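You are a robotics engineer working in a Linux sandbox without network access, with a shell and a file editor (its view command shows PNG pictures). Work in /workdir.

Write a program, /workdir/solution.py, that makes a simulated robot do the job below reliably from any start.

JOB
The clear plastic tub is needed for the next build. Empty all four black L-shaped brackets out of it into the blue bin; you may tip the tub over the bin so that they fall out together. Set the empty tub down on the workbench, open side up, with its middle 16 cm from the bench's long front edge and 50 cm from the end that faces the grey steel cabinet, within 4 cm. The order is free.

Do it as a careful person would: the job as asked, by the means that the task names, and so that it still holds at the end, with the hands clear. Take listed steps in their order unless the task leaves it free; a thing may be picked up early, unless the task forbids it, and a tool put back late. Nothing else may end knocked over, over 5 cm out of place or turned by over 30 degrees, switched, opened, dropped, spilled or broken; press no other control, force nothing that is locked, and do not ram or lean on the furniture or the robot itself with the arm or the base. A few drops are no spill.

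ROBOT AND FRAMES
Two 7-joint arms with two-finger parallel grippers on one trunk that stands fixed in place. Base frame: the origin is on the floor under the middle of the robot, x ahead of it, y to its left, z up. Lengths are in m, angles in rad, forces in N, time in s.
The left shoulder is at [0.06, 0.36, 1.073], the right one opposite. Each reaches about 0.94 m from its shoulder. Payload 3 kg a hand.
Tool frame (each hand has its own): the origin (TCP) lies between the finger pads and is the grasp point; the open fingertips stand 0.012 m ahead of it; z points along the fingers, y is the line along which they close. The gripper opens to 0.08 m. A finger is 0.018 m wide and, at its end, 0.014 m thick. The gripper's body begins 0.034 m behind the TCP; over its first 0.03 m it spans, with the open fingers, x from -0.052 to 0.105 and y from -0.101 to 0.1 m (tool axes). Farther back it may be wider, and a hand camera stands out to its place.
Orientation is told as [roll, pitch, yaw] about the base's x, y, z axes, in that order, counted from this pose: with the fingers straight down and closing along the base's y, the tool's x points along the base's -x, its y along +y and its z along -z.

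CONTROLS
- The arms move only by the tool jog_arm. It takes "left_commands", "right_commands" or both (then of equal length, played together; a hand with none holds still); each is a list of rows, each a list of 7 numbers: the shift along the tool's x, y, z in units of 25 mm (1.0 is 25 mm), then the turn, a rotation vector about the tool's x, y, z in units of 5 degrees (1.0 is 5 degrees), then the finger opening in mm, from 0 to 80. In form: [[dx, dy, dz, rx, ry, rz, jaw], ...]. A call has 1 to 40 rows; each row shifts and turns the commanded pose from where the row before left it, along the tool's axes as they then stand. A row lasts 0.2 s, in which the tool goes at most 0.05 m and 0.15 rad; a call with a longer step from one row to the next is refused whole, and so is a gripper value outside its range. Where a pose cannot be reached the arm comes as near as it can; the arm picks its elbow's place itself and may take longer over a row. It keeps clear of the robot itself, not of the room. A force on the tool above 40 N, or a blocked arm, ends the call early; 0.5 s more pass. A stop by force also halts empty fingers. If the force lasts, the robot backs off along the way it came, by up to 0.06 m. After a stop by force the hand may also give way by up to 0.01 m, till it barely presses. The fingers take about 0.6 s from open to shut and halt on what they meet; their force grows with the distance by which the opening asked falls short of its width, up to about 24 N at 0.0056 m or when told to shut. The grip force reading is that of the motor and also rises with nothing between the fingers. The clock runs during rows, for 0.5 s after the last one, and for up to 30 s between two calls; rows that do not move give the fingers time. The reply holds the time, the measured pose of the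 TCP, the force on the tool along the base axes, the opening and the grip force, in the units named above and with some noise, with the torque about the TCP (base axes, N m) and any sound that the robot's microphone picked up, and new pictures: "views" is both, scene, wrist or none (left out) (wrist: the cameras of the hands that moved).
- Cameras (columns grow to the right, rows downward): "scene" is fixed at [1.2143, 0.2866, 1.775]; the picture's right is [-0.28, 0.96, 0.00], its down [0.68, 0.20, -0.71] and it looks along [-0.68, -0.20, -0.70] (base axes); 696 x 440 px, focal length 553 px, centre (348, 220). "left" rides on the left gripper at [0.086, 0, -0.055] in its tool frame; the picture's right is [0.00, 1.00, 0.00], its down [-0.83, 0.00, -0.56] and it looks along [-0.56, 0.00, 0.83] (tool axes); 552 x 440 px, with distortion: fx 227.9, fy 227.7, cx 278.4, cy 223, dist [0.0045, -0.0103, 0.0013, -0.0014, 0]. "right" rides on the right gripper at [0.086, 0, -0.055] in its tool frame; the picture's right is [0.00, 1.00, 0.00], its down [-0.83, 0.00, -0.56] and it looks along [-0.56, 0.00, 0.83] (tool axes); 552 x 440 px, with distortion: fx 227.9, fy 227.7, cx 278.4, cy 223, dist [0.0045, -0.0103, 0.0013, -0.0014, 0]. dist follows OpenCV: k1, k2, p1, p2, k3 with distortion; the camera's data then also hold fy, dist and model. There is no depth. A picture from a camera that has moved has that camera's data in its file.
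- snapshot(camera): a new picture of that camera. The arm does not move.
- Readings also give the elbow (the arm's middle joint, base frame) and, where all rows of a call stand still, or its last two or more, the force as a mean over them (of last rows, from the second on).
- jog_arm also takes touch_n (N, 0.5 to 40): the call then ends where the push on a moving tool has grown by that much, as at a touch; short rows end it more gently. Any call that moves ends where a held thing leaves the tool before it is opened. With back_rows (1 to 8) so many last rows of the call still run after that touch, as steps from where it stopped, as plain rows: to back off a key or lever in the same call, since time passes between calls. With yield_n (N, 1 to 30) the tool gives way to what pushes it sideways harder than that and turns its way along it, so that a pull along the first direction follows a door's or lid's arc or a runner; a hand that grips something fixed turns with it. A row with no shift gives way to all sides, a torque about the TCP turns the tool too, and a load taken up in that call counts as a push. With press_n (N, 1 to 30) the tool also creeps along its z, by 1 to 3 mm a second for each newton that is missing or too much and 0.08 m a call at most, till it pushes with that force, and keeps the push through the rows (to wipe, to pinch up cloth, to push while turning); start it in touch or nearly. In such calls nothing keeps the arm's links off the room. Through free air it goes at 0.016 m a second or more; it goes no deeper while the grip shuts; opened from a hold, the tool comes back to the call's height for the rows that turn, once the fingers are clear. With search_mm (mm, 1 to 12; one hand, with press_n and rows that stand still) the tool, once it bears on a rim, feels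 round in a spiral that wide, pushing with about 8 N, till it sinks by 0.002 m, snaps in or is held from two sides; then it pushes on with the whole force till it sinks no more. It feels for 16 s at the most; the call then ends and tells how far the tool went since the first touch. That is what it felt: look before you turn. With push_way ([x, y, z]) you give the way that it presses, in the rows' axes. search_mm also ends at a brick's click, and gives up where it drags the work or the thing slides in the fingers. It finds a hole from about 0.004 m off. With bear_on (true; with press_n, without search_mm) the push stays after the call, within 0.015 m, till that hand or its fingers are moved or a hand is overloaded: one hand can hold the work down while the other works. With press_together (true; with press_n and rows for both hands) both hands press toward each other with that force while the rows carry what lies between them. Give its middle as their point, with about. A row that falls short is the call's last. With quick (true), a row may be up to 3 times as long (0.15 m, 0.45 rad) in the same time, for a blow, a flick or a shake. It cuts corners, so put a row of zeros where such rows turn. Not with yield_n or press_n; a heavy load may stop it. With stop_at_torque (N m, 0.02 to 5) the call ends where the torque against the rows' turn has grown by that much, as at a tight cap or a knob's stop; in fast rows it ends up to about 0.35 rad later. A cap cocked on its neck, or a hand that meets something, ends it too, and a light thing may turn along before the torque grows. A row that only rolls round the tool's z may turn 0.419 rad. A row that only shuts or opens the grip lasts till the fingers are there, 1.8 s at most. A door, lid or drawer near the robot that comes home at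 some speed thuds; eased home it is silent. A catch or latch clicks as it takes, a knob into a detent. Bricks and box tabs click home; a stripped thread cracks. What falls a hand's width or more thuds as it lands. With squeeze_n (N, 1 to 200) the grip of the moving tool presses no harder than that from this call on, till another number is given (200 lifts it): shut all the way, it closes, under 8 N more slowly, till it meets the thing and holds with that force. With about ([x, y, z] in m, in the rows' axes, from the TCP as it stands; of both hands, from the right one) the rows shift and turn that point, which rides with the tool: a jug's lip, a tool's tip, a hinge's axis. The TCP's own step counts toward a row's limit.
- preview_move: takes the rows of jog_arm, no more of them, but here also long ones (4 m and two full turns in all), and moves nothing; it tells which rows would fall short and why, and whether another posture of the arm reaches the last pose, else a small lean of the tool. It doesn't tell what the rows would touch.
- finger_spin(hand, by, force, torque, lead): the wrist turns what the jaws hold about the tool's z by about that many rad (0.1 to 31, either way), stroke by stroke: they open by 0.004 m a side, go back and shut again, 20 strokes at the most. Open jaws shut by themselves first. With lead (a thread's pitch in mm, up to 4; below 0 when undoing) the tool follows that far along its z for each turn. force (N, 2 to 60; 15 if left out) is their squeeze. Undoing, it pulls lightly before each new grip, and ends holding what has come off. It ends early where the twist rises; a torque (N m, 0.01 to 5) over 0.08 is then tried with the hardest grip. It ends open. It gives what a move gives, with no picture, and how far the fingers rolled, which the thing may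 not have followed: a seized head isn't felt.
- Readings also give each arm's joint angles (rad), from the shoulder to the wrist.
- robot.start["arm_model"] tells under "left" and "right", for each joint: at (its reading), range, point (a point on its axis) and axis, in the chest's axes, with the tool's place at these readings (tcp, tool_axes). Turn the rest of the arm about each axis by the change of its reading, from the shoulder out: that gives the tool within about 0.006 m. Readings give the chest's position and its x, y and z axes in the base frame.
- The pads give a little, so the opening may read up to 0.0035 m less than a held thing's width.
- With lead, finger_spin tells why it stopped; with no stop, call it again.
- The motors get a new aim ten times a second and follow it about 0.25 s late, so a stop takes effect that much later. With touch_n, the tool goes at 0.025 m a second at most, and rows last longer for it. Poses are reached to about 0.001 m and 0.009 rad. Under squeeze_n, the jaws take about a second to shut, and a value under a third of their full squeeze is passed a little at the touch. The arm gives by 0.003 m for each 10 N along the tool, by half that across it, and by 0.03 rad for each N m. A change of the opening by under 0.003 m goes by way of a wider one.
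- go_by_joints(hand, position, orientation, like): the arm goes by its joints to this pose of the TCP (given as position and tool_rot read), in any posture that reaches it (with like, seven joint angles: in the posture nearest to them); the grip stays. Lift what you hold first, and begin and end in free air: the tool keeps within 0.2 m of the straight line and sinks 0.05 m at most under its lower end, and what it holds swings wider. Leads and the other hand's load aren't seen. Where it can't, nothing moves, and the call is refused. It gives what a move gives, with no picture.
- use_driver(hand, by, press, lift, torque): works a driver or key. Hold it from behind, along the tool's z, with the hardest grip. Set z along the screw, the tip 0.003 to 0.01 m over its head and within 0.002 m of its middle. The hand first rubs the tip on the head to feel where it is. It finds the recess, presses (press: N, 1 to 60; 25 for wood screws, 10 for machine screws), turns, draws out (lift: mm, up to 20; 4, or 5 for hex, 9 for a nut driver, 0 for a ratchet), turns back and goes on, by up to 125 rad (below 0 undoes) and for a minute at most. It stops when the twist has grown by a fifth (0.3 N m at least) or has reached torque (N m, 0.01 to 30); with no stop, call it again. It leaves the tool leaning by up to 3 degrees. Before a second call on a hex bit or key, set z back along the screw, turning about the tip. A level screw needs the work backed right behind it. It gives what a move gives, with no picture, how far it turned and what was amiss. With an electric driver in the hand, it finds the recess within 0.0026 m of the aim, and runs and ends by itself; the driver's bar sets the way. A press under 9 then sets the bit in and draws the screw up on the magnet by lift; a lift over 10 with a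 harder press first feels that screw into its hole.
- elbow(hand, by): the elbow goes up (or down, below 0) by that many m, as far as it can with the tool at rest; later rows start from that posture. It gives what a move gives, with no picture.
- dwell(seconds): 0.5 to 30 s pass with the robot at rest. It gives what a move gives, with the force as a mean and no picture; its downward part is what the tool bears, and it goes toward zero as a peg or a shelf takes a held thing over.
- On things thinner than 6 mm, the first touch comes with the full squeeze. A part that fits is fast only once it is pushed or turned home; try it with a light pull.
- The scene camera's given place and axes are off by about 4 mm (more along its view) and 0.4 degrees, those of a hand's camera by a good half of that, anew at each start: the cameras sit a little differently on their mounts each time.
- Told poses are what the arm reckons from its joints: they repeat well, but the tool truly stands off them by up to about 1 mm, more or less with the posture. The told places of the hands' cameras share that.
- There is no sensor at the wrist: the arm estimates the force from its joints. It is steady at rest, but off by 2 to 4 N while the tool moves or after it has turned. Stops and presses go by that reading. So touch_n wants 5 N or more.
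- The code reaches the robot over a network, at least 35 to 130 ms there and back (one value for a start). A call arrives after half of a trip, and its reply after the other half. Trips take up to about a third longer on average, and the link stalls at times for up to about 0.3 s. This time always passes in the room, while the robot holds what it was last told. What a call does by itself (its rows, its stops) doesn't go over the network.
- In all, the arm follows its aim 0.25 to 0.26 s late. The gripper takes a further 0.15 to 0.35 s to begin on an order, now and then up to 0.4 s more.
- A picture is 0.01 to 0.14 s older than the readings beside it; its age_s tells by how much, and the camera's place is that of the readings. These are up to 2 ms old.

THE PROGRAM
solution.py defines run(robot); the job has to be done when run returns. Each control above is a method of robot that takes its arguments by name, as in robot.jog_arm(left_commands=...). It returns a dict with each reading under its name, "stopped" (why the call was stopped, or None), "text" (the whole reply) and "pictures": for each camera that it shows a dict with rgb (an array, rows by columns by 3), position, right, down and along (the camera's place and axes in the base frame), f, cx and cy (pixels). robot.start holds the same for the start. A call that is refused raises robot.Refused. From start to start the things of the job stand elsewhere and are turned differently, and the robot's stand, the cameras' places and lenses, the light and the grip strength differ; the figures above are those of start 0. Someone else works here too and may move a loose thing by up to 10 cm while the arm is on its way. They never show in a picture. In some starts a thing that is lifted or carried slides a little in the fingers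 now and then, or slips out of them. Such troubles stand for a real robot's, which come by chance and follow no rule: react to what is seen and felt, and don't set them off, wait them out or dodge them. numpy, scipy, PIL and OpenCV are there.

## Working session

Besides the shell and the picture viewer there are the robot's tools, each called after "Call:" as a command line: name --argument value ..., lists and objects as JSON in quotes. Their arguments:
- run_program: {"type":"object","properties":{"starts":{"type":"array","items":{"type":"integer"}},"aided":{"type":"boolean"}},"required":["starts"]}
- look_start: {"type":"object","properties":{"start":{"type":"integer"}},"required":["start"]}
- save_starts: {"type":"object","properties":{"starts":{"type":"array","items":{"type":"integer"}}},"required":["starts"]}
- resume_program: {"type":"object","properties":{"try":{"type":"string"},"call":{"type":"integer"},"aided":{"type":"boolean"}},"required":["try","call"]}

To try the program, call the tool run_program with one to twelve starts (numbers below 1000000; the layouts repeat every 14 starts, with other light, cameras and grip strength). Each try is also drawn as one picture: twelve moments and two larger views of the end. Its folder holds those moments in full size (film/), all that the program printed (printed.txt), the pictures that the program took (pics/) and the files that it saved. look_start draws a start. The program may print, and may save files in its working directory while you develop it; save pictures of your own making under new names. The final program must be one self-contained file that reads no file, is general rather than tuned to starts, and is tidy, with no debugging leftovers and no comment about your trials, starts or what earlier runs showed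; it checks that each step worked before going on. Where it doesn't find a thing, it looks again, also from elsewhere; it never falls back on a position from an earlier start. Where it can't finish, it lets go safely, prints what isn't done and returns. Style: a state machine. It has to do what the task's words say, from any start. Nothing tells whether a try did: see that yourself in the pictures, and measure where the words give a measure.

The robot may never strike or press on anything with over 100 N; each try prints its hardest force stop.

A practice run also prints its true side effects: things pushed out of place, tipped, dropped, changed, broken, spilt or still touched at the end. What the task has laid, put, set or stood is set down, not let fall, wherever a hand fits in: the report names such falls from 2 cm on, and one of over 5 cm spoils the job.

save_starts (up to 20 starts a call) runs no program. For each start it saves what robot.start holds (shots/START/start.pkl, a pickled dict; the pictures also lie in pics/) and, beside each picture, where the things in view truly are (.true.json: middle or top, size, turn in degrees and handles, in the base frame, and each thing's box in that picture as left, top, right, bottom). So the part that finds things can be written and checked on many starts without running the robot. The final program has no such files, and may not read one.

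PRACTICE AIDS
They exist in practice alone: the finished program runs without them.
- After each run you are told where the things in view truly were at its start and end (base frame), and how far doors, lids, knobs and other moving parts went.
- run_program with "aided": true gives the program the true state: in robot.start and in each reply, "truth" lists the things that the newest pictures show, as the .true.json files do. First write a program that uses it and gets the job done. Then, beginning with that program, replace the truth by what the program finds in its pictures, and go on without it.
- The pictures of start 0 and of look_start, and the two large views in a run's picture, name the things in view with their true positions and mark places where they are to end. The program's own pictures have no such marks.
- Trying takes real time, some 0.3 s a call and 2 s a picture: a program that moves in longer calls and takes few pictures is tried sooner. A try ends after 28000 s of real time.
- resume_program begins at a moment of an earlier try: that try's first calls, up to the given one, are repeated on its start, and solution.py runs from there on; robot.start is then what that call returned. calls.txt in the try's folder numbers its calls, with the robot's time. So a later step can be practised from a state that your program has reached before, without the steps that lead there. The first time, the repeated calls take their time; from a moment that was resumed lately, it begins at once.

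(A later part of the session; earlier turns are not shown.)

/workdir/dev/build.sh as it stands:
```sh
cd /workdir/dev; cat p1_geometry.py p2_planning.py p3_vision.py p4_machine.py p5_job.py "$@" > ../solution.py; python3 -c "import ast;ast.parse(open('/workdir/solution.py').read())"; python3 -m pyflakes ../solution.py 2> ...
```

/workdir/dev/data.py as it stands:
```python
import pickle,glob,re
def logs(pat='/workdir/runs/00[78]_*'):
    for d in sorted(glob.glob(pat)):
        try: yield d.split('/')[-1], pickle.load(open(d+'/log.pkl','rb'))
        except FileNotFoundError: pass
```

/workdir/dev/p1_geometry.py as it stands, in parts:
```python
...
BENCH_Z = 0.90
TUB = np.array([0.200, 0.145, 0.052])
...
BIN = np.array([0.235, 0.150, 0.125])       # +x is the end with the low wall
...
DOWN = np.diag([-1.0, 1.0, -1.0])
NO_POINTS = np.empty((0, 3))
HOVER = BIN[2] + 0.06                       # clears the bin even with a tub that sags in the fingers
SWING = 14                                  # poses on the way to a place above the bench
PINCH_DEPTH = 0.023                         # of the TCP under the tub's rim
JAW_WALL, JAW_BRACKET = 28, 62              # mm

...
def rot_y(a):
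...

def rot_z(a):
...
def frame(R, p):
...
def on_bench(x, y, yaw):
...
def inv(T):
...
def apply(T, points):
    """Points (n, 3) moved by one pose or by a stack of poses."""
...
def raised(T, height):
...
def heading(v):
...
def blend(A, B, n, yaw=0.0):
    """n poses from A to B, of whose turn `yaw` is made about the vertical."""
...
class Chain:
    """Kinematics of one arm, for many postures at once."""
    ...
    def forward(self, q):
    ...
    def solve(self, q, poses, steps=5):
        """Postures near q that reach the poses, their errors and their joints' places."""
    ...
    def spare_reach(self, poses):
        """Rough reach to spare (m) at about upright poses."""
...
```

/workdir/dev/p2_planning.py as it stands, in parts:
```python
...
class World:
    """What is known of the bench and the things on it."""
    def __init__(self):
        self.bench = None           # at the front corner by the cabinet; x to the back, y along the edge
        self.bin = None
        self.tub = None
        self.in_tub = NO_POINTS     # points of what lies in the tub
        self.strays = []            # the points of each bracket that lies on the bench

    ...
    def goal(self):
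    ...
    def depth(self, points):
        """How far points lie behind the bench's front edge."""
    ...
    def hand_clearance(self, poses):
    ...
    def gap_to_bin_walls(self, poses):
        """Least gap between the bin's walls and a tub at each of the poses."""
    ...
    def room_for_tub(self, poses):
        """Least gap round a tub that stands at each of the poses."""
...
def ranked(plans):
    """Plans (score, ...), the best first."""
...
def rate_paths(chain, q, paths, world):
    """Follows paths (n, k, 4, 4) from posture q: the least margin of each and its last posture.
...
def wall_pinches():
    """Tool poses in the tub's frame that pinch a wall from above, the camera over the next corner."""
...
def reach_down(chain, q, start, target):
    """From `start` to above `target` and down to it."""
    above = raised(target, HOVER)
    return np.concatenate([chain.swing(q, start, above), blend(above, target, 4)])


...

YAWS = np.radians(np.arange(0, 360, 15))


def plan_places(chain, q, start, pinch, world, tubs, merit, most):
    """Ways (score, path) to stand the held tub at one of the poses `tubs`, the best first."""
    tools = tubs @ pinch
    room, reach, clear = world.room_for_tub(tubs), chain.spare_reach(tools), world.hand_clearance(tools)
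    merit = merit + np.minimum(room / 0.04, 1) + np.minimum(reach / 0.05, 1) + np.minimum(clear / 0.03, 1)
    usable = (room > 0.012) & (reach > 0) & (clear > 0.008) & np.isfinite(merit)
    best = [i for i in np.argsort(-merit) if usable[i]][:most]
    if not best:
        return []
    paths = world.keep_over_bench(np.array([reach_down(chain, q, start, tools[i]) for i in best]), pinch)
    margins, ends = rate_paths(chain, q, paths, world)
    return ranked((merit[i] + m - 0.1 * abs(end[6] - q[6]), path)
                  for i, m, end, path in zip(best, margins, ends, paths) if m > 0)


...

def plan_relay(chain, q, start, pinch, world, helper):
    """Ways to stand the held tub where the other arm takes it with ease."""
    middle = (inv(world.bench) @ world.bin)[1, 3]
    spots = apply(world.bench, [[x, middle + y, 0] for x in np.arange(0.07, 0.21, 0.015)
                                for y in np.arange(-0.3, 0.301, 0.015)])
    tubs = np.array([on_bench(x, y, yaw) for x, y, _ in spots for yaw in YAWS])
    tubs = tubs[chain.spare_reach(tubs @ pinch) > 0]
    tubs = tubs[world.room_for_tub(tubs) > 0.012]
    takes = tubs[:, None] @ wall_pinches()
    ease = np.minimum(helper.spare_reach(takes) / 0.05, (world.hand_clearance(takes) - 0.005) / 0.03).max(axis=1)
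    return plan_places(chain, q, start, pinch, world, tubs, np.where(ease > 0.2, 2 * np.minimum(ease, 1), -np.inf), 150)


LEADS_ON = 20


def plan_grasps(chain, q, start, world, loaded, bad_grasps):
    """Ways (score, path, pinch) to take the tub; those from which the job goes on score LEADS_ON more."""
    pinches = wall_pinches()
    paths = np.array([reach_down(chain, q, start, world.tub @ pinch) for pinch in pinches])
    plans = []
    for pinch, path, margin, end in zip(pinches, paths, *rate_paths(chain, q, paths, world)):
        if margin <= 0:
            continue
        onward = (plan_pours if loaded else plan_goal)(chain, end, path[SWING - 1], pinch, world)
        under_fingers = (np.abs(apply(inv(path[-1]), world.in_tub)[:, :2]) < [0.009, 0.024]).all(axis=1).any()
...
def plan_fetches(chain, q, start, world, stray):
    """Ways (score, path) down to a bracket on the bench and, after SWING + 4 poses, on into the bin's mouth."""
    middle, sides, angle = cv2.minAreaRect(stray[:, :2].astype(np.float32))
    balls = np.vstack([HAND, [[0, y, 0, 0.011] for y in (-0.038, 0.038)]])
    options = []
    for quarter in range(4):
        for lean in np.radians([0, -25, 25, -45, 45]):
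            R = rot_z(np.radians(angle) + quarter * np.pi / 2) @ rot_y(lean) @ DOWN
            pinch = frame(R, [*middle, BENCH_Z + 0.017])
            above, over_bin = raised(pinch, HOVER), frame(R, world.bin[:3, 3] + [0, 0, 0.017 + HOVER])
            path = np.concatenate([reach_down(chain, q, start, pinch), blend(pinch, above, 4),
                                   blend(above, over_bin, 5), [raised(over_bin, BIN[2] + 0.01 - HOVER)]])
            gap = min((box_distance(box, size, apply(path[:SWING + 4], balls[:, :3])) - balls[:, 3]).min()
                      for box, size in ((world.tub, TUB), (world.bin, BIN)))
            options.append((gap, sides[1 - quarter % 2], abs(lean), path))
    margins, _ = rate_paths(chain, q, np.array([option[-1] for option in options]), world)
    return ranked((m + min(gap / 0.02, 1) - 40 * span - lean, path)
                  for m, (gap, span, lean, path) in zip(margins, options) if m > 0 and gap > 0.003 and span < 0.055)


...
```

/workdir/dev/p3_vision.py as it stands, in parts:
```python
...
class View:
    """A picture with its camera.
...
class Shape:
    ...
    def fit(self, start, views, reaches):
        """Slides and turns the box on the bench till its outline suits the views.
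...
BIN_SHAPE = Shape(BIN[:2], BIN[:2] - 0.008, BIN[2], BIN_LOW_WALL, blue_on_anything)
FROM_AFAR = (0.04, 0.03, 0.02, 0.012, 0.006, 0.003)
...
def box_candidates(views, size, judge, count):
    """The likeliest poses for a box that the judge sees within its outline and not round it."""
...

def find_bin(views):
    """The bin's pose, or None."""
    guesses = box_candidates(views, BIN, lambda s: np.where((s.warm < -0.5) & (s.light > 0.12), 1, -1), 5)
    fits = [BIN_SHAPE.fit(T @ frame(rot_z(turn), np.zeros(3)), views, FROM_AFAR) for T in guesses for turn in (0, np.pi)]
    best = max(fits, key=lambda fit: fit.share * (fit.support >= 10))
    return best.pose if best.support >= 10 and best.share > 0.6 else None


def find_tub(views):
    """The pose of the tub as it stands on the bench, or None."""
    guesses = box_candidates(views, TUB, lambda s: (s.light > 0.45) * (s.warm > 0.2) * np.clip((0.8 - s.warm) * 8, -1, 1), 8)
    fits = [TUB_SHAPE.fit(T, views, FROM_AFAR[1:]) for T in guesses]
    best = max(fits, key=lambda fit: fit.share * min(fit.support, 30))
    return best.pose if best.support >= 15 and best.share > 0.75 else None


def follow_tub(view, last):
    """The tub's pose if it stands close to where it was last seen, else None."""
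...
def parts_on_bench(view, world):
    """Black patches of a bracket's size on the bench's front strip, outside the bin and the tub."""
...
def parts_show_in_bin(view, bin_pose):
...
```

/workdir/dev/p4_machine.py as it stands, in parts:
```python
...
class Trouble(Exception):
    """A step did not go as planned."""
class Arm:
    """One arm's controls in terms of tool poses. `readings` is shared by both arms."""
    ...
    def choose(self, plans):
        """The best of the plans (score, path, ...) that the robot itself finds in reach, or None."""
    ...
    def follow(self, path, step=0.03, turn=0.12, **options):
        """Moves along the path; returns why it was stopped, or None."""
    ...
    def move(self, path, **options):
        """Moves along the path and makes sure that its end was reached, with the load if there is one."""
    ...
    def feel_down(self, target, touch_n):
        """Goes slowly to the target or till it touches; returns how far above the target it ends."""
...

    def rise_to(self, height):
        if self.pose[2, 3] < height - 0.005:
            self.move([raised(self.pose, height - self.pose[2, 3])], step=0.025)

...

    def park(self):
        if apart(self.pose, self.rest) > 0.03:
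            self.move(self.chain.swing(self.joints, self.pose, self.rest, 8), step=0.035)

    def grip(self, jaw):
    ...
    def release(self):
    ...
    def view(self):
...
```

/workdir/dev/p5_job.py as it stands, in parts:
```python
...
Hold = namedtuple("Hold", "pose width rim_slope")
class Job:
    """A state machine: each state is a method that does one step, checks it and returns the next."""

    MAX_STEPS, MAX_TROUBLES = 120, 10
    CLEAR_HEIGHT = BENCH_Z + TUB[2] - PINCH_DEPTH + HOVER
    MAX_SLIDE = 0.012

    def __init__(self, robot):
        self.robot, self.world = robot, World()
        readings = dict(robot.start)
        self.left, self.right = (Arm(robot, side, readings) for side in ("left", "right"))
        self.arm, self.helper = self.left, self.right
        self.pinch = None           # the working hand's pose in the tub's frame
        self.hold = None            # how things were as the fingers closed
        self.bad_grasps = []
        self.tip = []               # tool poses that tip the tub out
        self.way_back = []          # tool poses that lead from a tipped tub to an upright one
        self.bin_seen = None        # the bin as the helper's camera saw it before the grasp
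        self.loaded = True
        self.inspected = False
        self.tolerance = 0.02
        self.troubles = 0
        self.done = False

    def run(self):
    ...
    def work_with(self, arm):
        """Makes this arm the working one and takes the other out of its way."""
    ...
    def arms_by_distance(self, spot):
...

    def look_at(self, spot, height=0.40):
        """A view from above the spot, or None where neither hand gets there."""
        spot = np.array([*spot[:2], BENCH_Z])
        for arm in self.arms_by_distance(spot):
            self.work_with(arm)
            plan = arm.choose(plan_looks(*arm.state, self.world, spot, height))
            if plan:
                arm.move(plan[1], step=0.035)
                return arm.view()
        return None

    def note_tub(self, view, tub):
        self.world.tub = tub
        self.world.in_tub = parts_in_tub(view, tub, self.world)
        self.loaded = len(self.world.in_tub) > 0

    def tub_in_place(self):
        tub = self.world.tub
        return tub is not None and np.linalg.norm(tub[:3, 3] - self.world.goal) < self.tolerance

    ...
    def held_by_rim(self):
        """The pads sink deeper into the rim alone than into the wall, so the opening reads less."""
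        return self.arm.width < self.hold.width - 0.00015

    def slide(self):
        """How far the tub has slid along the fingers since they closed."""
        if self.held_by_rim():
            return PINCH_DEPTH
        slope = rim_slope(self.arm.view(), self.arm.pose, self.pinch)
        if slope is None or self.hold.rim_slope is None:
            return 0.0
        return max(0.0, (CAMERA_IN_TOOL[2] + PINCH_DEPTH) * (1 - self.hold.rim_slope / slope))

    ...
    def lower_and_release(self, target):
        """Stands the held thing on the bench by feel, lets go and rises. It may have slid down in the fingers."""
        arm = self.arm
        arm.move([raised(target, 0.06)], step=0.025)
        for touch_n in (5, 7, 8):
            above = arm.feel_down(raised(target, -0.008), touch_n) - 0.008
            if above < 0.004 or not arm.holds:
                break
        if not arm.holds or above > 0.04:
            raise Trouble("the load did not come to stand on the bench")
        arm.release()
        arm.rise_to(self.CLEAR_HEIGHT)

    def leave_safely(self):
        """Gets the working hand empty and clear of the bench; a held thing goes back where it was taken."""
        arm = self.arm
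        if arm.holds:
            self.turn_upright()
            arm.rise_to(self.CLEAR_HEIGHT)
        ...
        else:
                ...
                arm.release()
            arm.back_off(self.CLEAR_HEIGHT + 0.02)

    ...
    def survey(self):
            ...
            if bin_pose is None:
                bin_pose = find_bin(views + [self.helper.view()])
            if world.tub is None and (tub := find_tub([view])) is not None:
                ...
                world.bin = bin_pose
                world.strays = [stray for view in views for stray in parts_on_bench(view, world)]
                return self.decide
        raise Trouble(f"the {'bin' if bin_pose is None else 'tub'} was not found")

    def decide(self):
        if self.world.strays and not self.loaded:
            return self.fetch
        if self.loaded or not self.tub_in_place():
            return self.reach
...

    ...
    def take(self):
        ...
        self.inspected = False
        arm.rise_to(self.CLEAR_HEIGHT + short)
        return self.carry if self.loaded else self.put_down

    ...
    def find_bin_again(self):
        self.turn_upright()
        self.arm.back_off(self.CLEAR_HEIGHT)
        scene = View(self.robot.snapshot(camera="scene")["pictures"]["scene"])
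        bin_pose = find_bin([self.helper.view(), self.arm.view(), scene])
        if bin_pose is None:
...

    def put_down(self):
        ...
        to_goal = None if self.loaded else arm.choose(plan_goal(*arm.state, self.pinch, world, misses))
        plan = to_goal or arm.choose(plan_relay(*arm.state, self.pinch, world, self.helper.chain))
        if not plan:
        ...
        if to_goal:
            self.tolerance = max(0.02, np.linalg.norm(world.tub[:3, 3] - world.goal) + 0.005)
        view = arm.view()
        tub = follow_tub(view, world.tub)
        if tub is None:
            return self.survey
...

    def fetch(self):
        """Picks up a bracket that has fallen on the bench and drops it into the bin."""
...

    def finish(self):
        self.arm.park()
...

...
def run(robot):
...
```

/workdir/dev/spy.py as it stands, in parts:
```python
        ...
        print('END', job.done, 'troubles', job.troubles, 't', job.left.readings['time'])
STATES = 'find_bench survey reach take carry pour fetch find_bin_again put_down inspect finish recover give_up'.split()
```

```bash
cd /workdir/dev; cat > ed.py <<'E'
def sub(f, a, b, n=1):
    s=open(f).read(); assert s.count(a)>=1, (f,a); assert n==0 or s.count(a)==n,(f,a,s.count(a)); open(f,'w').write(s.replace(a,b))
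def between(f,a,b,new):
    s=open(f).read(); i=s.index(a); j=s.index(b,i); open(f,'w').write(s[:i]+new+s[j:])
E
python3 - <<'E'
from ed import *
sub('p1_geometry.py','''HOVER = BIN[2] + 0.06                       # clears the bin even with a tub that sags in the fingers
''','')
sub('p1_geometry.py','''JAW_WALL, JAW_BRACKET''','''CARRY_Z = BENCH_Z + BIN[2] + 0.06 + TUB[2] - PINCH_DEPTH    # clears the bin even if the tub sags
JAW_WALL, JAW_BRACKET''')
open('p1_geometry.py','a').write('''
    def above(self, poses):
        """The poses at the height for carrying; a little under it where the arm is at full stretch."""
        top = poses.copy()
        top[..., 2, 3] = CARRY_Z
        top[..., 2, 3] -= np.clip(3 * (0.025 - self.spare_reach(top)), 0, 0.025)
        return top
''')
f='p2_planning.py'
sub(f,"    above = raised(target, HOVER)\n","    above = chain.above(target)\n")
sub(f,'''            above, over_bin = raised(pinch, HOVER), frame(R, world.bin[:3, 3] + [0, 0, 0.017 + HOVER])
            path = np.concatenate([reach_down(chain, q, start, pinch), blend(pinch, above, 4),
                                   blend(above, over_bin, 5), [raised(over_bin, BIN[2] + 0.01 - HOVER)]])
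''','''            drop = frame(R, world.bin[:3, 3] + [0, 0, BIN[2] + 0.025])
            path = np.concatenate([reach_down(chain, q, start, pinch), blend(pinch, chain.above(pinch), 4),
                                   blend(chain.above(pinch), chain.above(drop), 5), [drop]])
''')
sub(f,"    room, reach, clear = world.room_for_tub(tubs), chain.spare_reach(tools), world.hand_clearance(tools)\n",
      "    room, reach, clear = world.room_for_tub(tubs), chain.spare_reach(chain.above(tools)), world.hand_clearance(tools)\n")
between(f,"    takes = tubs[:, None] @ wall_pinches()","LEADS_ON = 20",'''    takes = tubs[:, None] @ wall_pinches()
    ease = np.minimum(helper.spare_reach(helper.above(takes)) / 0.04, (world.hand_clearance(takes) - 0.005) / 0.03)
    ease = ease.max(axis=1)
    merit = np.where(ease > 0.1, 2 * np.minimum(ease, 1), -np.inf)
    for earlier in world.relays:
        merit -= 2 * (np.linalg.norm(tubs[:, :3, 3] - earlier, axis=1) < 0.025)
    return plan_places(chain, q, start, pinch, world, tubs, merit, 150)


''')
sub(f,'''        self.strays = []''','''        self.relays = []            # where the tub has been stood for the other hand
        self.strays = []''')
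f='p3_vision.py'
between(f,"def find_bin(views):","def find_tub",'''def find_bin(views, last):
    """The bin's pose, or None. With few views, nearly all of its outline has to show."""
    guesses = list(box_candidates(views, BIN, lambda s: np.where((s.warm < -0.5) & (s.light > 0.12), 1, -1), 5))
    guesses += [] if last is None else [last]
    fits = [BIN_SHAPE.fit(T @ frame(rot_z(turn), np.zeros(3)), views, FROM_AFAR) for T in guesses for turn in (0, np.pi)]
    best = max(fits, key=lambda fit: fit.share * (fit.support >= 10))
    return best.pose if best.support >= 10 and best.share > (0.85 if len(views) < 3 else 0.7) else None


''')
f='p4_machine.py'
between(f,"    def rise_to(self, height):","    def park",'''    def rise(self):
        top = self.chain.above(self.pose)
        if self.pose[2, 3] < top[2, 3] - 0.005:
            self.move([top], step=0.025)

    def back_off(self):
        """Rises clear of the things on the bench: straight up at first, then nearer to the shoulder."""
        pose = self.pose
        climb = CARRY_Z + 0.02 - pose[2, 3]
        top = raised(pose, max(climb, 0.04))
        inward = np.append(self.chain.shoulder[:2] - top[:2, 3], 0)
        top[:3, 3] += inward / np.linalg.norm(inward) * np.clip(0.03 - self.chain.spare_reach(top), 0, 0.06)
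        self.follow([raised(pose, np.clip(climb - 0.08, 0.005, 0.1)), top], step=0.025)

''')
f='p5_job.py'
sub(f,"    CLEAR_HEIGHT = BENCH_Z + TUB[2] - PINCH_DEPTH + HOVER\n","")
sub(f,"arm.rise_to(self.CLEAR_HEIGHT + short)","arm.rise()")
sub(f,"arm.rise_to(self.CLEAR_HEIGHT)","arm.rise()",0)
sub(f,"arm.back_off(self.CLEAR_HEIGHT + 0.02)","arm.back_off()")
sub(f,"arm.back_off(self.CLEAR_HEIGHT)","arm.back_off()")
sub(f,"find_bin(views + [self.helper.view()])","find_bin(views + [self.helper.view()], world.bin)")
sub(f,"self.arm.view(), scene])","self.arm.view(), scene], self.world.bin)")
sub(f,"self.hold.width - 0.00015","self.hold.width - 0.00025")
sub(f,'''        if self.held_by_rim():
            return PINCH_DEPTH
''','')
sub(f,'''            return 0.0
''','''            return PINCH_DEPTH if self.held_by_rim() else 0.0
''')
sub(f,"        if self.held_by_rim():\n","        if self.held_by_rim() and self.slide() > self.MAX_SLIDE:\n")
sub(f,'''self.world.goal) + 0.005)
''' if 0 else '''world.goal) + 0.005)
''','''world.goal) + 0.005)
        else:
            world.relays.append(world.tub[:3, 3])
''')
E
grep -n HOVER p?_*.py; sh build.sh
cat > fake.py <<'E'
"""kinematic stand-in: the real Job logic with vision replaced by the layout"""
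import sys,pickle,json,time,glob
for _f in ['p1_geometry.py','p2_planning.py','p3_vision.py','p4_machine.py','p5_job.py']: exec(open('/workdir/dev/'+_f).read())
class Fake:
    class Refused(Exception): pass
    def __init__(s,n,seed,move):
        s.start=pickle.load(open(f'/workdir/shots/{n}/start.pkl','rb')); T={}
        for f in glob.glob(f'/workdir/shots/{n}/pics/*.true.json'):
            j=json.load(open(f)); T.update({t['name']:t for t in (j if isinstance(j,list) else j['things'])})
        rng=np.random.default_rng(seed); s.rng=rng; d=np.array([*rng.normal(0,.004,2),0])*(seed>0)
        t,b,st=T['clear parts tub'],T['parts bin'],T['workbench front strip']['top']
        s.tub=on_bench(*(t['centre']+d)[:2],np.radians(t['yaw'])); s.bin=on_bench(*(b['centre']+d)[:2],np.radians(b['yaw']-90)); s.bench=on_bench(st[0]-.14+d[0],st[1]-.84+d[1],0)
        s.w=World(); s.w.bench,s.w.bin=s.bench,s.bin; s.move=move
        s.ch={a:Chain(s.start,a) for a in('left','right')}; s.q={a:np.array(s.start[a+'_joint angles']) for a in s.ch}; s.held=None; s.loaded=True; s.r={}; s.takes=0; s.gap=1; s.log=''
    def shift(s):
        for _ in range(200):
            a=s.rng.uniform(0,7); r=s.rng.uniform(.04,.1); T=frame(rot_z(s.rng.normal(0,.3))@s.tub[:3,:3],s.tub[:3,3]+[r*np.cos(a),r*np.sin(a),0])
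            if s.w.room_for_tub(T[None])[0]>.005 and s.w.depth(T[:3,3])>.07: s.tub=T; s.log+=' moved'; return
    def pose(s,a,q):
        R,p,_,_=s.ch[a].forward(q[None]); return frame(R[0],p[0])
    def go(s,a,rows,real):
        q=s.q[a]; T=s.pose(a,q); worst=0
        for r in rows:
            T=T@frame(Rotation.from_rotvec(np.radians(np.array(r[3:6])*5)).as_matrix(),np.array(r[:3])*.025)
            q,e,_=s.ch[a].solve(q[None],T[None],6); q=q[0]; worst=max(worst,e[0])
            if real and s.held and s.held[0]==a:
                U=s.pose(a,q)@s.held[1]; s.gap=min(s.gap,s.w.gap_to_bin_walls(U[None])[0]); s.loaded&=U[2,2]>-.4
                if U[2,3]<BENCH_Z-.0005 and U[2,2]>.9: break
        return q,worst
    def preview_move(s,**k):
        (a,rows),=k.items(); return {'text':'fall short'*int(s.go(a[:-9],rows,0)[1]>.004)}
    def jog_arm(s,touch_n=None,**k):
        (a,rows),=k.items(); a=a[:-9]; s.q[a],_=s.go(a,rows,1); P=s.pose(a,s.q[a]); jaw=rows[-1][6]
        if jaw==0 and not s.held: s.held=(a,inv(P)@s.tub); s.takes+=1; s.log+=' '+a[0]
        if jaw>0 and s.held and s.held[0]==a: U=P@s.held[1]; s.tub=on_bench(*U[:2,3],heading(U[:3,0])); s.held=None; s.log+=str(np.round(U[:2,3],2))
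        return {a+'_position':P[:3,3],a+'_tool_rot':Rotation.from_matrix(P[:3,:3]@DOWN.T).as_euler('xyz'),a+'_joint angles':s.q[a],a+'_grip_width':jaw/1000 or .0027,'stopped':None}
def trial(args):
    global find_bench,find_bin,find_tub,follow_tub,tub_stands_at,parts_in_tub,parts_on_bench,parts_show_in_bin,rim_slope,print
    F=Fake(*args); Arm.view=lambda a:1; n=[0]
    noisy=lambda T:frame(T[:3,:3],T[:3,3]+[*F.rng.normal(0,.002,2),0])
    find_bench=lambda v:noisy(F.bench); find_bin=lambda v,l:noisy(F.bin); find_tub=lambda v:noisy(F.tub); follow_tub=lambda v,l:noisy(F.tub)
    def tub_stands_at(*a):
        n[0]+=1
        if n[0]==F.move: F.shift(); return False
        return True
    parts_in_tub=lambda v,t,w:apply(t,[[0,0,0]]) if F.loaded else NO_POINTS; parts_on_bench=lambda v,w:[]; parts_show_in_bin=lambda v,b:True; rim_slope=lambda *a:.5
    Job.watch_bin=lambda j:j.world.bin
    def print(*a):
        if 'Done' not in a[0] and 'has moved' not in str(a[-1]): F.log+=' <'+str(a[-1])+'>'
    Job.MAX_STEPS=45; j=Job(F); j.run()
    return args,j.done,F.takes,round(F.gap,3),round(np.linalg.norm(F.tub[:3,3]-F.w.goal),3),F.log
if __name__=='__main__':
    import multiprocessing as mp,collections
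    a,b=int(sys.argv[1]),int(sys.argv[2]); jobs=[(n,seed,[0,1,3][seed%3]) for seed in range(a,b) for n in range(14)]
    with mp.Pool(int(sys.argv[3])) as p: res=p.map(trial,jobs,1)
    for r in res:
        if not r[1] or r[2]>3 or r[3]<.01 or r[4]>.025 or '<' in r[5]: sys.stdout.write(str(r)[:330]+'\n')
    sys.stdout.write(f"{sum(r[1] for r in res)}/{len(res)} takes {collections.Counter(r[2] for r in res)} err {max(r[4] for r in res if r[1])}\n")
E
nproc; head -c 300 ../shots/0/pics/*scene.true.json; echo; time OMP_NUM_THREADS=1 OPENBLAS_NUM_THREADS=1 python3 fake.py 0 3 $(nproc)
```

```text
1246 ../solution.py
2
{"time_s": 0.0, "things": [{"name": "short camera bracket", "centre": [0.692, 0.337, 0.917], "size": [0.03, 0.03, 0.026], "yaw": -140.0, "tilt": 0, "foot_top_z": [0.904, 0.93], "box": [445, 369, 471, 390]}, {"name": "parts bin", "centre": [0.713, 0.057, 0.962], "size": [0.15, 0.235, 0.125], "yaw": 7multiprocessing.pool.RemoteTraceback: 
"""
Traceback (most recent call last):
  File "/workdir/dev/fake.py", line 39, in trial
    F=Fake(*args); Arm.view=lambda a:1; n=[0]
  File "/workdir/dev/fake.py", line 11, in __init__
    t,b,st=T['clear parts tub'],T['parts bin'],T['workbench front strip']['top']
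                                               ~^^^^^^^^^^^^^^^^^^^^^^^^^
KeyError: 'workbench front strip'
"""

The above exception was the direct cause of the following exception:

Traceback (most recent call last):
  File "/workdir/dev/fake.py", line 55, in <module>
    with mp.Pool(int(sys.argv[3])) as p: res=p.map(trial,jobs,1)
                                             ~~~~~^^^^^^^^^^^^^^
KeyError: 'workbench front strip'

real	0m46.565s
user	1m29.271s
sys	0m1.376s
```

```bash
cd /workdir/dev; python3 - <<'E'
exec(open('load.py').read())
B={}
for name,log in list(logs('/workdir/runs/009_*'))+list(logs('/workdir/runs/011_*'))+list(logs('/workdir/runs/013_*')):
    n=int(name.split('start')[1])%14
    for e in log:
        if 'workbench front strip' in e['truth']: B[n]=e['truth']['workbench front strip']['top']
print(sorted(B.items())); json.dump(B,open('strips.json','w'))
E
sed -i "s/T\['workbench front strip'\]\['top'\]/json.load(open('strips.json'))[str(n)]/" fake.py; time OMP_NUM_THREADS=1 OPENBLAS_NUM_THREADS=1 python3 fake.py 0 6 2
```

```text
[(0, [0.69, 0.07, 0.9]), (1, [0.74, 0.07, 0.9]), (2, [0.64, 0.07, 0.9]), (3, [0.64, 0.02, 0.9]), (4, [0.69, 0.07, 0.9]), (5, [0.69, 0.07, 0.9]), (6, [0.69, 0.12, 0.9]), (7, [0.74, 0.12, 0.9]), (8, [0.69, 0.07, 0.9]), (9, [0.74, 0.07, 0.9]), (10, [0.69, 0.07, 0.9]), (11, [0.64, 0.07, 0.9]), (12, [0.74, 0.07, 0.9]), (13, [0.69, 0.07, 0.9])]
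((3, 0, 0), True, 4, np.float64(0.027), np.float64(0.003), ' l[0.63 0.21] l[0.64 0.25] l[0.6  0.21] r[ 0.66 -0.32]')
((10, 0, 0), True, 4, np.float64(0.025), np.float64(0.004), ' l[0.65 0.2 ] l[0.69 0.21] l[0.67 0.24] r[ 0.71 -0.27]')
((13, 0, 0), True, 2, np.float64(0.009), np.float64(0.006), ' l[ 0.64 -0.2 ] r[ 0.72 -0.27]')
((3, 1, 1), True, 3, np.float64(0.009), np.float64(0.005), ' moved l[0.63 0.22] l[0.6  0.21] r[ 0.67 -0.32]')
((10, 1, 1), True, 4, np.float64(0.023), np.float64(0.006), ' moved l[0.65 0.2 ] l[0.68 0.21] l[0.67 0.24] r[ 0.72 -0.27]')
((1, 2, 3), True, 2, np.float64(0.007), np.float64(0.008), ' l[0.67 0.1 ] moved r[ 0.75 -0.28]')
((13, 2, 3), True, 2, np.float64(0.009), np.float64(0.005), ' l[ 0.63 -0.2 ] moved r[ 0.71 -0.28]')
((3, 3, 0), True, 4, np.float64(0.026), np.float64(0.004), ' l[0.63 0.2 ] l[0.64 0.23] l[0.61 0.2 ] r[ 0.67 -0.33]')
((5, 3, 0), True, 3, np.float64(0.001), np.float64(0.0), ' l[0.66 0.19] l[0.63 0.23] r[ 0.72 -0.28]')
((3, 4, 1), True, 4, np.float64(0.026), np.float64(0.008), ' moved l[0.63 0.21] l[0.63 0.24] l[0.6  0.21] r[ 0.66 -0.32]')
((9, 4, 1), True, 2, np.float64(0.007), np.float64(0.003), ' moved l[0.69 0.15] r[ 0.76 -0.27]')
((9, 5, 3), True, 3, np.float64(0.009), np.float64(0.001), ' l[0.67 0.16] moved l[0.71 0.16] r[ 0.76 -0.28]')
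84/84 takes Counter({2: 59, 3: 13, 1: 7, 4: 5}) err 0.013
real	1m50.357s
user	3m34.461s
sys	0m3.139s
```

```bash
cd /workdir/dev; cat > dbg9.py <<'E'
import fake,sys,numpy as np
from fake import *
n=int(sys.argv[1])
orig=fake.plan_grasps
def pg(chain,q,start,world,loaded,bad):
    r=orig(chain,q,start,world,loaded,bad)
    if not loaded and chain.shoulder[1]<0:
        P=wall_pinches(); paths=np.array([reach_down(chain,q,start,world.tub@p) for p in P]); m,e=rate_paths(chain,q,paths,world)
        sys.stdout.write(f"tub {world.tub[:2,3].round(3)} {np.degrees(heading(world.tub[:3,0])):.0f} margins {m.round(2)} reach {chain.spare_reach(paths[:,SWING-1]).round(3)} hand {world.hand_clearance(paths).min(1).round(3)} scores {[round(x[0],1) for x in r]}\n")
    return r
fake.plan_grasps=pg
sys.stdout.write(str(trial((n,0,0)))+'\n')
E
python3 dbg9.py 3; python3 dbg9.py 10
python3 - <<'E'
from ed import *
sub('fake.py',"s.gap=min(s.gap,s.w.gap_to_bin_walls(U[None])[0]);","s.gap=min(s.gap,(round(float(s.w.gap_to_bin_walls(U[None])[0]),3),round(float(U[2,3]),2),round(float(np.degrees(np.arccos(U[2,2])))),bool(s.loaded)));")
sub('fake.py',"s.gap=1;","s.gap=(1,);"); sub('fake.py',"round(F.gap,3),round(np.linalg.norm(F.tub[:3,3]-F.w.goal),3)","F.gap,round(float(np.linalg.norm(F.tub[:3,3]-F.w.goal)),3)"); sub('fake.py',"r[3]<.01","r[3][0]<.01")
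import fake,sys
for a in [(13,0,0),(3,1,1),(1,2,3),(5,3,0),(9,4,1)]: sys.stdout.write(str(fake.trial(a))+'\n')
E
```

```text
tub [0.633 0.214] -165 margins [-1.0000e-01 -4.0000e-01 -2.4400e+00 -1.6310e+01 -1.2337e+02 -1.4296e+02
 -1.1665e+02 -5.9600e+01] reach [ 0.045  0.045  0.022 -0.026 -0.14  -0.14  -0.109 -0.066] hand [ 0.036 -0.007 -0.068 -0.02   0.003  0.003  0.036  0.036] scores []
tub [0.633 0.245] -150 margins [-1.0000e-01 -1.8000e-01 -1.0040e+01 -6.5740e+01 -1.6727e+02 -1.7460e+02
 -1.2892e+02 -5.9440e+01] reach [ 0.036  0.036 -0.016 -0.069 -0.171 -0.171 -0.116 -0.066] hand [ 0.036 -0.    -0.028  0.009  0.003  0.003  0.036  0.036] scores []
tub [0.603 0.217] 180 margins [-1.0000e-01  9.5000e-01 -1.7300e+00 -2.1700e+00 -9.3400e+01 -1.2281e+02
 -1.0473e+02 -6.5140e+01] reach [ 0.041  0.041  0.048  0.017 -0.104 -0.104 -0.105 -0.071] hand [ 0.036  0.034 -0.047 -0.06   0.003  0.003  0.036  0.036] scores [np.float64(25.2)]
((3, 0, 0), True, 4, np.float64(0.027), np.float64(0.003), ' l[0.63 0.21] l[0.64 0.25] l[0.6  0.21] r[ 0.66 -0.32]')
tub [0.652 0.197] 15 margins [-1.3757e+02 -1.4760e+02 -1.1668e+02 -5.8270e+01 -1.0000e-01 -9.4000e-01
 -2.5800e+00 -2.3880e+01] reach [-0.143 -0.143 -0.109 -0.065  0.046  0.046  0.018 -0.031] hand [ 0.004  0.005  0.036  0.036  0.036 -0.023 -0.072 -0.072] scores []
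tub [0.683 0.209] 15 margins [-1.6644e+02 -1.8197e+02 -1.3920e+02 -8.2190e+01 -1.0000e-01 -7.6000e-01
 -4.7000e+00 -5.2270e+01] reach [-0.174 -0.174 -0.138 -0.093  0.024  0.024 -0.012 -0.062] hand [ 0.003  0.003  0.036  0.036  0.036 -0.018 -0.072 -0.041] scores []
tub [0.668 0.243] 30 margins [-1.7464e+02 -1.9592e+02 -1.4469e+02 -7.3050e+01  3.0000e-02 -2.9000e-01
 -3.4170e+01 -9.2250e+01] reach [-0.194 -0.194 -0.135 -0.085  0.023  0.023 -0.041 -0.093] hand [ 0.007  0.007  0.036  0.036  0.036 -0.004 -0.04  -0.009] scores [np.float64(23.1)]
((10, 0, 0), True, 4, np.float64(0.025), np.float64(0.004), ' l[0.65 0.2 ] l[0.69 0.21] l[0.67 0.24] r[ 0.71 -0.27]')/workdir/dev/fake.py:27: RuntimeWarning: invalid value encountered in arccos
  U=s.pose(a,q)@s.held[1]; s.gap=min(s.gap,(round(float(s.w.gap_to_bin_walls(U[None])[0]),3),round(float(U[2,3]),2),round(float(np.degrees(np.arccos(U[2,2])))),bool(s.loaded))); s.loaded&=U[2,2]>-.4
Traceback (most recent call last):
  File "<stdin>", line 5, in <module>
  File "/workdir/dev/fake.py", line 50, in trial
    Job.MAX_STEPS=45; j=Job(F); j.run()
                                ~~~~~^^
  File "<string>", line 35, in run
  File "<string>", line 241, in carry
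  File "<string>", line 68, in move
  File "<string>", line 60, in follow
  File "<string>", line 42, in jog
  File "/workdir/dev/fake.py", line 33, in jog_arm
    (a,rows),=k.items(); a=a[:-9]; s.q[a],_=s.go(a,rows,1); P=s.pose(a,s.q[a]); jaw=rows[-1][6]
                                            ~~~~^^^^^^^^^^
  File "/workdir/dev/fake.py", line 27, in go
    U=s.pose(a,q)@s.held[1]; s.gap=min(s.gap,(round(float(s.w.gap_to_bin_walls(U[None])[0]),3),round(float(U[2,3]),2),round(float(np.degrees(np.arccos(U[2,2])))),bool(s.loaded))); s.loaded&=U[2,2]>-.4
                                                                                                                      ~~~~~^^^^^^^^^^^^^^^^^^^^^^^^^^^^^^^^^^^^^^
ValueError: cannot convert float NaN to integer
```

```bash
cd /workdir/dev; python3 - <<'E'
from ed import *
between('p2_planning.py',"def plan_relay(","LEADS_ON = 20",'''def plan_relay(chain, q, start, pinch, world, helper):
    """Ways to stand the held tub where the other arm, in the state `helper`, takes it with ease."""
    other = helper[0]
    middle = (inv(world.bench) @ world.bin)[1, 3]
    spots = apply(world.bench, [[x, middle + y, 0] for x in np.arange(0.07, 0.21, 0.015)
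                                for y in np.arange(-0.3, 0.301, 0.015)])
    tubs = np.array([on_bench(x, y, yaw) for x, y, _ in spots for yaw in YAWS])
    tubs = tubs[chain.spare_reach(tubs @ pinch) > 0]
    tubs = tubs[world.room_for_tub(tubs) > LEAST_ROOM]
    takes = tubs[:, None] @ wall_pinches()
    ease = np.minimum(other.spare_reach(other.above(takes)) / 0.04, (world.hand_clearance(takes) - 0.005) / 0.03)
    merit = np.where(ease.max(axis=1) > 0.1, np.minimum(ease.max(axis=1), 1), -np.inf)
    for earlier in world.relays:
        merit -= 2 * (np.linalg.norm(tubs[:, :3, 3] - earlier, axis=1) < 0.025)
    plans = plan_places(chain, q, start, pinch, world, tubs, merit, 200)
    if not plans:
        return []
    takes = (np.array([path[-1] for _, path in plans]) @ inv(pinch))[:, None] @ wall_pinches()
    near = (other.spare_reach(other.above(takes)) > 0) & (world.hand_clearance(takes) > 0.005)
    margins = np.zeros(near.shape)
    margins[near] = rate_paths(*helper[:2], np.array([reach_down(*helper, take) for take in takes[near]]), world)[0]
    return ranked((score + (3 + m) * (m > 0.1), path) for (score, path), m in zip(plans, margins.max(axis=1)))


''')
sub('p2_planning.py',"YAWS = np.radians(np.arange(0, 360, 15))\n","YAWS = np.radians(np.arange(0, 360, 15))\nLEAST_ROOM = 0.012\n")
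sub('p2_planning.py',"(room > 0.012)","(room > LEAST_ROOM)")
sub('p5_job.py',"self.helper.chain))","self.helper.state))")
sub('fake.py',"np.arccos(U[2,2])","np.arccos(min(1,U[2,2]))")
E
time OMP_NUM_THREADS=1 OPENBLAS_NUM_THREADS=1 python3 fake.py 0 9 2
```

```text
((13, 0, 0), True, 2, (0.009, 0.9, 0, False), 0.006, ' l[ 0.64 -0.2 ] r[ 0.72 -0.27]')
((3, 1, 1), True, 2, (0.009, 0.92, 0, True), 0.005, ' moved l[0.6  0.22] r[ 0.66 -0.32]')
((1, 2, 3), True, 2, (0.007, 0.9, 0, False), 0.008, ' l[0.67 0.1 ] moved r[ 0.75 -0.28]')
((8, 2, 3), True, 2, (0.009, 0.92, 0, False), 0.004, ' l[0.66 0.22] moved r[ 0.71 -0.28]')
((13, 2, 3), True, 2, (0.009, 0.9, 0, False), 0.005, ' l[ 0.63 -0.2 ] moved r[ 0.71 -0.28]')
((7, 4, 1), True, 2, (0.009, 0.9, 0, False), 0.005, ' moved l[0.68 0.19] r[ 0.76 -0.22]')
((9, 4, 1), True, 2, (0.007, 0.92, 0, True), 0.003, ' moved l[0.69 0.15] r[ 0.76 -0.27]')
((9, 5, 3), True, 3, (0.009, 0.9, 0, False), 0.001, ' l[0.67 0.16] moved l[0.71 0.16] r[ 0.76 -0.28]')
((13, 5, 3), True, 3, (0.001, 0.92, 0, False), 0.005, ' l[0.64 0.22] moved l[0.66 0.25] r[ 0.7  -0.27]')
((1, 8, 3), True, 3, (0.008, 0.92, 0, False), 0.005, ' l[0.7  0.17] moved l[0.67 0.17] r[ 0.75 -0.28]')
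126/126 takes Counter({2: 99, 3: 16, 1: 11}) err 0.013
real	2m54.365s
user	5m41.347s
sys	0m4.707s
```

```bash
cd /workdir/dev; cat > exp3.py <<'E'

import copy
_plan_pours = plan_pours
def plan_pours(chain, q, start, pinch, world):
    w = copy.copy(world); w.bin = frame(world.bin[:3, :3], [world.goal[0], world.bin[1, 3] + 0.22, BENCH_Z])
    return _plan_pours(chain, q, start, pinch, w)
E
sh build.sh spy.py exp3.py
```

```text
1320 ../solution.py
```

Call:
run_program --starts '[41,43]' --aided true

```text
start 41: the program ran to its end; ended at 334 s after 167 calls; force stops 0; side effects: none; picture: runs/014_start41/film.png
truly, at the start (base frame, m): short camera bracket middle [0.664, 0.327, 0.917], turned -163.0 degrees; parts bin middle [0.718, 0.005, 0.962], turned 167.0 degrees; long camera bracket middle [0.588, 0.304, 0.917], turned -163.0 degrees; tiny camera bracket middle [0.603, 0.254, 0.917], turned -163.0 degrees; medium camera bracket middle [0.679, 0.278, 0.917], turned -163.0 degrees; clear parts tub middle [0.633, 0.292, 0.926], turned -163.0 degrees; workbench front strip top [0.69, 0.07, 0.9], turned -90.0 degrees
truly, at the end (base frame, m): short camera bracket middle [0.673, 0.507, 0.913], turned 168.0 degrees; parts bin middle [0.718, 0.005, 0.962], turned 167.0 degrees; long camera bracket middle [0.923, 0.395, 0.922], turned 80.0 degrees; tiny camera bracket middle [0.835, 0.209, 0.912], turned -164.0 degrees; medium camera bracket middle [0.873, 0.343, 0.912], turned 45.0 degrees; clear parts tub middle [0.706, -0.273, 0.926], turned -180.0 degrees; workbench front strip top [0.69, 0.07, 0.9], turned -90.0 degrees
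truly, parts that move: bench scale tare button slides from 0 (shut) to 2 (open) mm: -0 at the start, -0 to -0 on the way, -0 at the end; shrink sleeve slides from -12 (shut) to 76 (open) mm: -0 at the start, -0 to -0 on the way, -0 at the end

start 43: the program ran to its end; ended at 432 s after 249 calls; force stops 0; side effects: table part on the floor; picture: runs/014_start43/film.png
truly, at the start (base frame, m): short camera bracket middle [0.733, 0.275, 0.917], turned 19.0 degrees; parts bin middle [0.829, -0.018, 0.962], turned 2.0 degrees; long camera bracket middle [0.809, 0.301, 0.917], turned 19.0 degrees; tiny camera bracket middle [0.792, 0.35, 0.917], turned 19.0 degrees; medium camera bracket middle [0.717, 0.325, 0.917], turned 19.0 degrees; clear parts tub middle [0.763, 0.312, 0.926], turned 19.0 degrees; workbench front strip top [0.74, 0.07, 0.9], turned -90.0 degrees
truly, at the end (base frame, m): short camera bracket middle [0.619, 0.229, 0.913], turned 152.0 degrees; parts bin middle [0.829, -0.018, 0.962], turned 2.0 degrees; long camera bracket middle [0.708, 0.026, 0.913], turned -17.0 degrees; tiny camera bracket middle [0.826, -0.018, 0.916], turned 32.0 degrees; medium camera bracket middle [0.381, 0.388, 0.013], turned 122.0 degrees; clear parts tub middle [0.756, -0.273, 0.926], turned 0.0 degrees; workbench front strip top [0.74, 0.07, 0.9], turned -90.0 degrees
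truly, parts that move: bench scale tare button slides from 0 (shut) to 2 (open) mm: -0 at the start, -0 to -0 on the way, -0 at the end; shrink sleeve slides from -12 (shut) to 76 (open) mm: -0 at the start, -0 to -0 on the way, -0 at the end; outer jig screw turns from 0 (shut) to 612 (open) degrees: 0 at the start, 0 to 0 on the way, 0 at the end; near jig screw turns from 0 (shut) to 612 (open) degrees: 0 at the start, 0 to 0 on the way, 0 at the end
```

```bash
cd /workdir/dev; for r in 41 43; do grep -v '^  \(held\|slide\)' ../runs/014_start$r/notes.txt | sed 's/ tub \[.*//; s/ bin \[.*//' | cut -c1-120 | tail -n +7 | tr '\n' ';' | sed 's/ cpu [0-9.]*//g; s/STRAY/S/g; s/  */ /g'; echo; echo; done; python3 - <<'E'
import pickle
for r in (41,43):
    log=pickle.load(open(f'/workdir/runs/014_start{r}/log.pkl','rb'))
    print([(i,e['tag'][:4],e['cam'][0]) for i,e in enumerate(log) if e['tag'] in ('fetch',)])
E
```

```text
put_down l t 83.6 ;reach r t 93.0 ;take r t 102.5 ;put_down r t 115.5 ;inspect l t 124.5 ;Trouble: no brackets show in the bin;recover l t 125.9 ;survey r t 134.2 ;inspect l t 144.2 ;Trouble: no brackets show in the bin;recover l t 145.7 ;survey r t 153.9 ;inspect l t 164.5 ;Trouble: no brackets show in the bin;recover l t 166.7 ;survey r t 175.0 ;inspect l t 184.8 ;Trouble: no brackets show in the bin;recover l t 186.2 ;survey r t 195.4 ;inspect l t 206.0 ;Trouble: no brackets show in the bin;recover l t 207.4 ;survey r t 215.7 ;inspect l t 225.5 ;Trouble: no brackets show in the bin;recover l t 227.7 ;survey r t 236.0 ;inspect l t 245.9 ;Trouble: no brackets show in the bin;recover l t 247.4 ;survey r t 255.7 ;inspect l t 265.7 ;Trouble: no brackets show in the bin;recover l t 267.2 ;survey r t 276.2 ;inspect l t 287.0 ;Trouble: no brackets show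 in the bin;recover l t 288.4 ;survey r t 296.7 ;inspect l t 307.4 ;Trouble: no brackets show in the bin;recover l t 308.8 ;survey r t 317.2 ;inspect l t 327.2 ;Trouble: no brackets show in the bin;Not done: not all brackets were seen to be in the bin.;give_up l t 334.1 ;END False troubles 11 t 334.1;

put_down l t 68.0 ;reach r t 78.1 ;take r t 86.8 ;put_down r t 99.8 ;inspect r t 104.5 ;Trouble: no brackets show in the bin;recover r t 105.8 ;survey r t 111.8 SSSSS; !! STOP fetch None ['heard: thud'] t 139.1 w 0.057 [0.8272, -0.0171, 1.0496];fetch l t 140.3 SSSSS;survey r t 150.4 ;inspect r t 158.8 SSSSS;fetch r t 175.5 SSSSS;Trouble: no hand gets at a bracket on the bench;recover r t 176.7 SSSSS;survey r t 181.5 ;inspect r t 189.8 SSSSS;fetch r t 206.5 SSSSS;Trouble: no hand gets at a bracket on the bench;recover r t 207.7 SSSSS;survey r t 212.3 ;inspect r t 218.7 SSSSS;fetch r t 233.9 SSSSS;Trouble: no hand gets at a bracket on the bench;recover r t 235.2 SSSSS;survey r t 243.6 SS;fetch r t 260.7 SS;Trouble: no hand gets at a bracket on the bench;recover r t 261.9 SS;survey r t 266.5 ;inspect r t 272.8 SSSSS;fetch r t 287.9 SSSSS;Trouble: no hand gets at a bracket on the bench;recover r t 289.1 SSSSS;survey r t 293.8 ;inspect r t 300.2 SSSSS;fetch r t 315.2 SSSSS;Trouble: no hand gets at a bracket on the bench;recover r t 316.4 SSSSS;survey r t 321.1 ;inspect r t 327.5 SSSSS;fetch r t 342.6 SSSSS;Trouble: no hand gets at a bracket on the bench;recover r t 343.8 SSSSS;survey r t 348.4 ;inspect r t 354.8 SSSSS;fetch r t 370.0 SSSSS;Trouble: no hand gets at a bracket on the bench;recover r t 371.2 SSSSS;survey r t 375.9 ;inspect r t 383.1 SSSSS;fetch r t 398.3 SSSSS;Trouble: no hand gets at a bracket on the bench;recover r t 399.7 SSSSS;survey r t 405.1 ;inspect r t 413.1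 SSSSS;fetch r t 428.9 SSSSS;Trouble: no hand gets at a bracket on the bench;Not done: not all brackets were seen to be in the bin.;give_up r t 432.2 SSSSS;END False troubles 11 t 432.2;

[]
[(23, 'fetc', 'l'), (29, 'fetc', 'l'), (35, 'fetc', 'l'), (41, 'fetc', 'l'), (46, 'fetc', 'l'), (52, 'fetc', 'l'), (58, 'fetc', 'l'), (64, 'fetc', 'l'), (70, 'fetc', 'l'), (76, 'fetc', 'l'), (82, 'fetc', 'l')]
```

```bash
cd /workdir/dev; python3 - <<'E'
from ed import *
f='p5_job.py'
between(f,"    def look_at(self","    def note_tub",'''    def plan_for_nearer_arm(self, spot, planner, *details):
        """A path for the arm nearest to the spot that has one; that arm becomes the working one."""
        for arm in self.arms_by_distance(spot):
            self.work_with(arm)
            plan = arm.choose(planner(*arm.state, self.world, *details))
            if plan:
                return plan[1]
        return None

    def look_at(self, spot, height=0.40):
        """A view from above the spot, or None where neither hand gets there."""
        spot = np.array([*spot[:2], BENCH_Z])
        path = self.plan_for_nearer_arm(spot, plan_looks, spot, height)
        if path is None:
            return None
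        self.arm.move(path, step=0.035)
        return self.arm.view()

''')
between(f,"    def fetch(self):","    def finish(self):",'''    def look_at_strays(self):
        """Takes a close look at what seems to lie on the bench, till it finds a bracket that a hand gets at."""
        world = self.world
        spots, world.strays = [stray.mean(axis=0) for stray in world.strays], []
        for spot in spots:
            view = self.look_at(spot, 0.30)
            for stray in parts_on_bench(view, world) if view else []:
                if np.linalg.norm(stray.mean(axis=0) - spot) < 0.04:
                    world.strays.append(stray)
                    self.path = self.plan_for_nearer_arm(spot, plan_fetches, stray)
                    if self.path is not None:
                        return self.fetch
        if not world.strays:
            return self.decide
        return None if self.tub_in_place() else self.reach

    def fetch(self):
        """Picks up a bracket that has fallen on the bench and drops it into the bin."""
        arm = self.arm
        down, to_bin = np.split(self.path, [SWING + 4])
        arm.jaw = JAW_BRACKET
        arm.move([*down[:SWING], raised(down[-1], 0.06)])
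        if arm.feel_down(down[-1], 7) > 0.012:
            raise Trouble("the fingers did not get round the bracket")
        arm.grip(0)
        self.hold = Hold(arm.pose, arm.width, None)
        if not arm.holds:
            raise Trouble("the fingers missed the bracket")
        arm.move(to_bin, step=0.025)
        arm.release()
        arm.rise()
        return self.survey

    def inspect(self):
        """Looks into the bin, at the bench round it and at the tub."""
        world = self.world
        over_bin = self.look_at(world.bin[:3, 3])
        over_tub = self.look_at(world.tub[:3, 3])
        tub = over_bin and over_tub and follow_tub(over_tub, world.tub)
        if tub is None:
            return self.survey
        self.note_tub(over_tub, tub)
        self.note_strays([over_bin, over_tub, self.helper.view()])
        self.inspected = parts_show_in_bin(over_bin, world.bin)
        if not (self.inspected or self.loaded or world.strays):
            raise Trouble("no brackets show in the bin")
        return self.decide

''')
sub(f,"    def tub_in_place(self):",'''    def note_strays(self, views):
        self.world.strays = [stray for view in views for stray in parts_on_bench(view, self.world)]

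    def tub_in_place(self):''')
sub(f,"                world.strays = [stray for view in views for stray in parts_on_bench(view, world)]\n","                self.note_strays(views)\n")
sub(f,"            return self.fetch\n        if self.loaded","            return self.look_at_strays\n        if self.loaded")
sub(f,"        self.tip = []               # tool poses that tip the tub out\n","        self.path = None            # tool poses that one state plans for the next\n")
sub(f,"self.tip","self.path",0)
f='p2_planning.py'
sub(f,'''    for quarter in range(4):
        for lean in np.radians([0, -25, 25, -45, 45]):
            R = rot_z(np.radians(angle) + quarter * np.pi / 2) @ rot_y(lean) @ DOWN
''','''    for yaw in YAWS:
        span = np.abs([np.sin(yaw), np.cos(yaw)]) @ sides
        for lean in np.radians([0, -10, 10, -20, 20, -35, 35]):
            R = rot_z(np.radians(angle) + yaw) @ rot_y(lean) @ DOWN
''')
sub(f,"options.append((gap, sides[1 - quarter % 2], abs(lean), path))","options.append((gap, span, abs(lean), path))")
sub(f,"- 40 * span - lean, path)","- 80 * span - lean, path)")
sub('spy.py',"carry pour fetch","carry pour look_at_strays fetch")
sub('exp3.py',"+ 0.22, BENCH_Z]","+ 0.24, BENCH_Z - 0.055]")
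E
cat > brief.sh <<'E'
for r in "$@"; do echo "== $r"; grep -v '^  \(held\|slide\)' /workdir/runs/$r/notes.txt | sed 's/ tub \[.*//; s/ bin \[.*//; s/; the commanded.*one//' | cut -c1-130 | tr '\n' ';' | sed 's/ cpu [0-9.]*//g; s/STRAY/S/g; s/  */ /g; s/ loaded//g'; echo; done
E
sh build.sh spy.py exp3.py
```

```text
1331 ../solution.py
```

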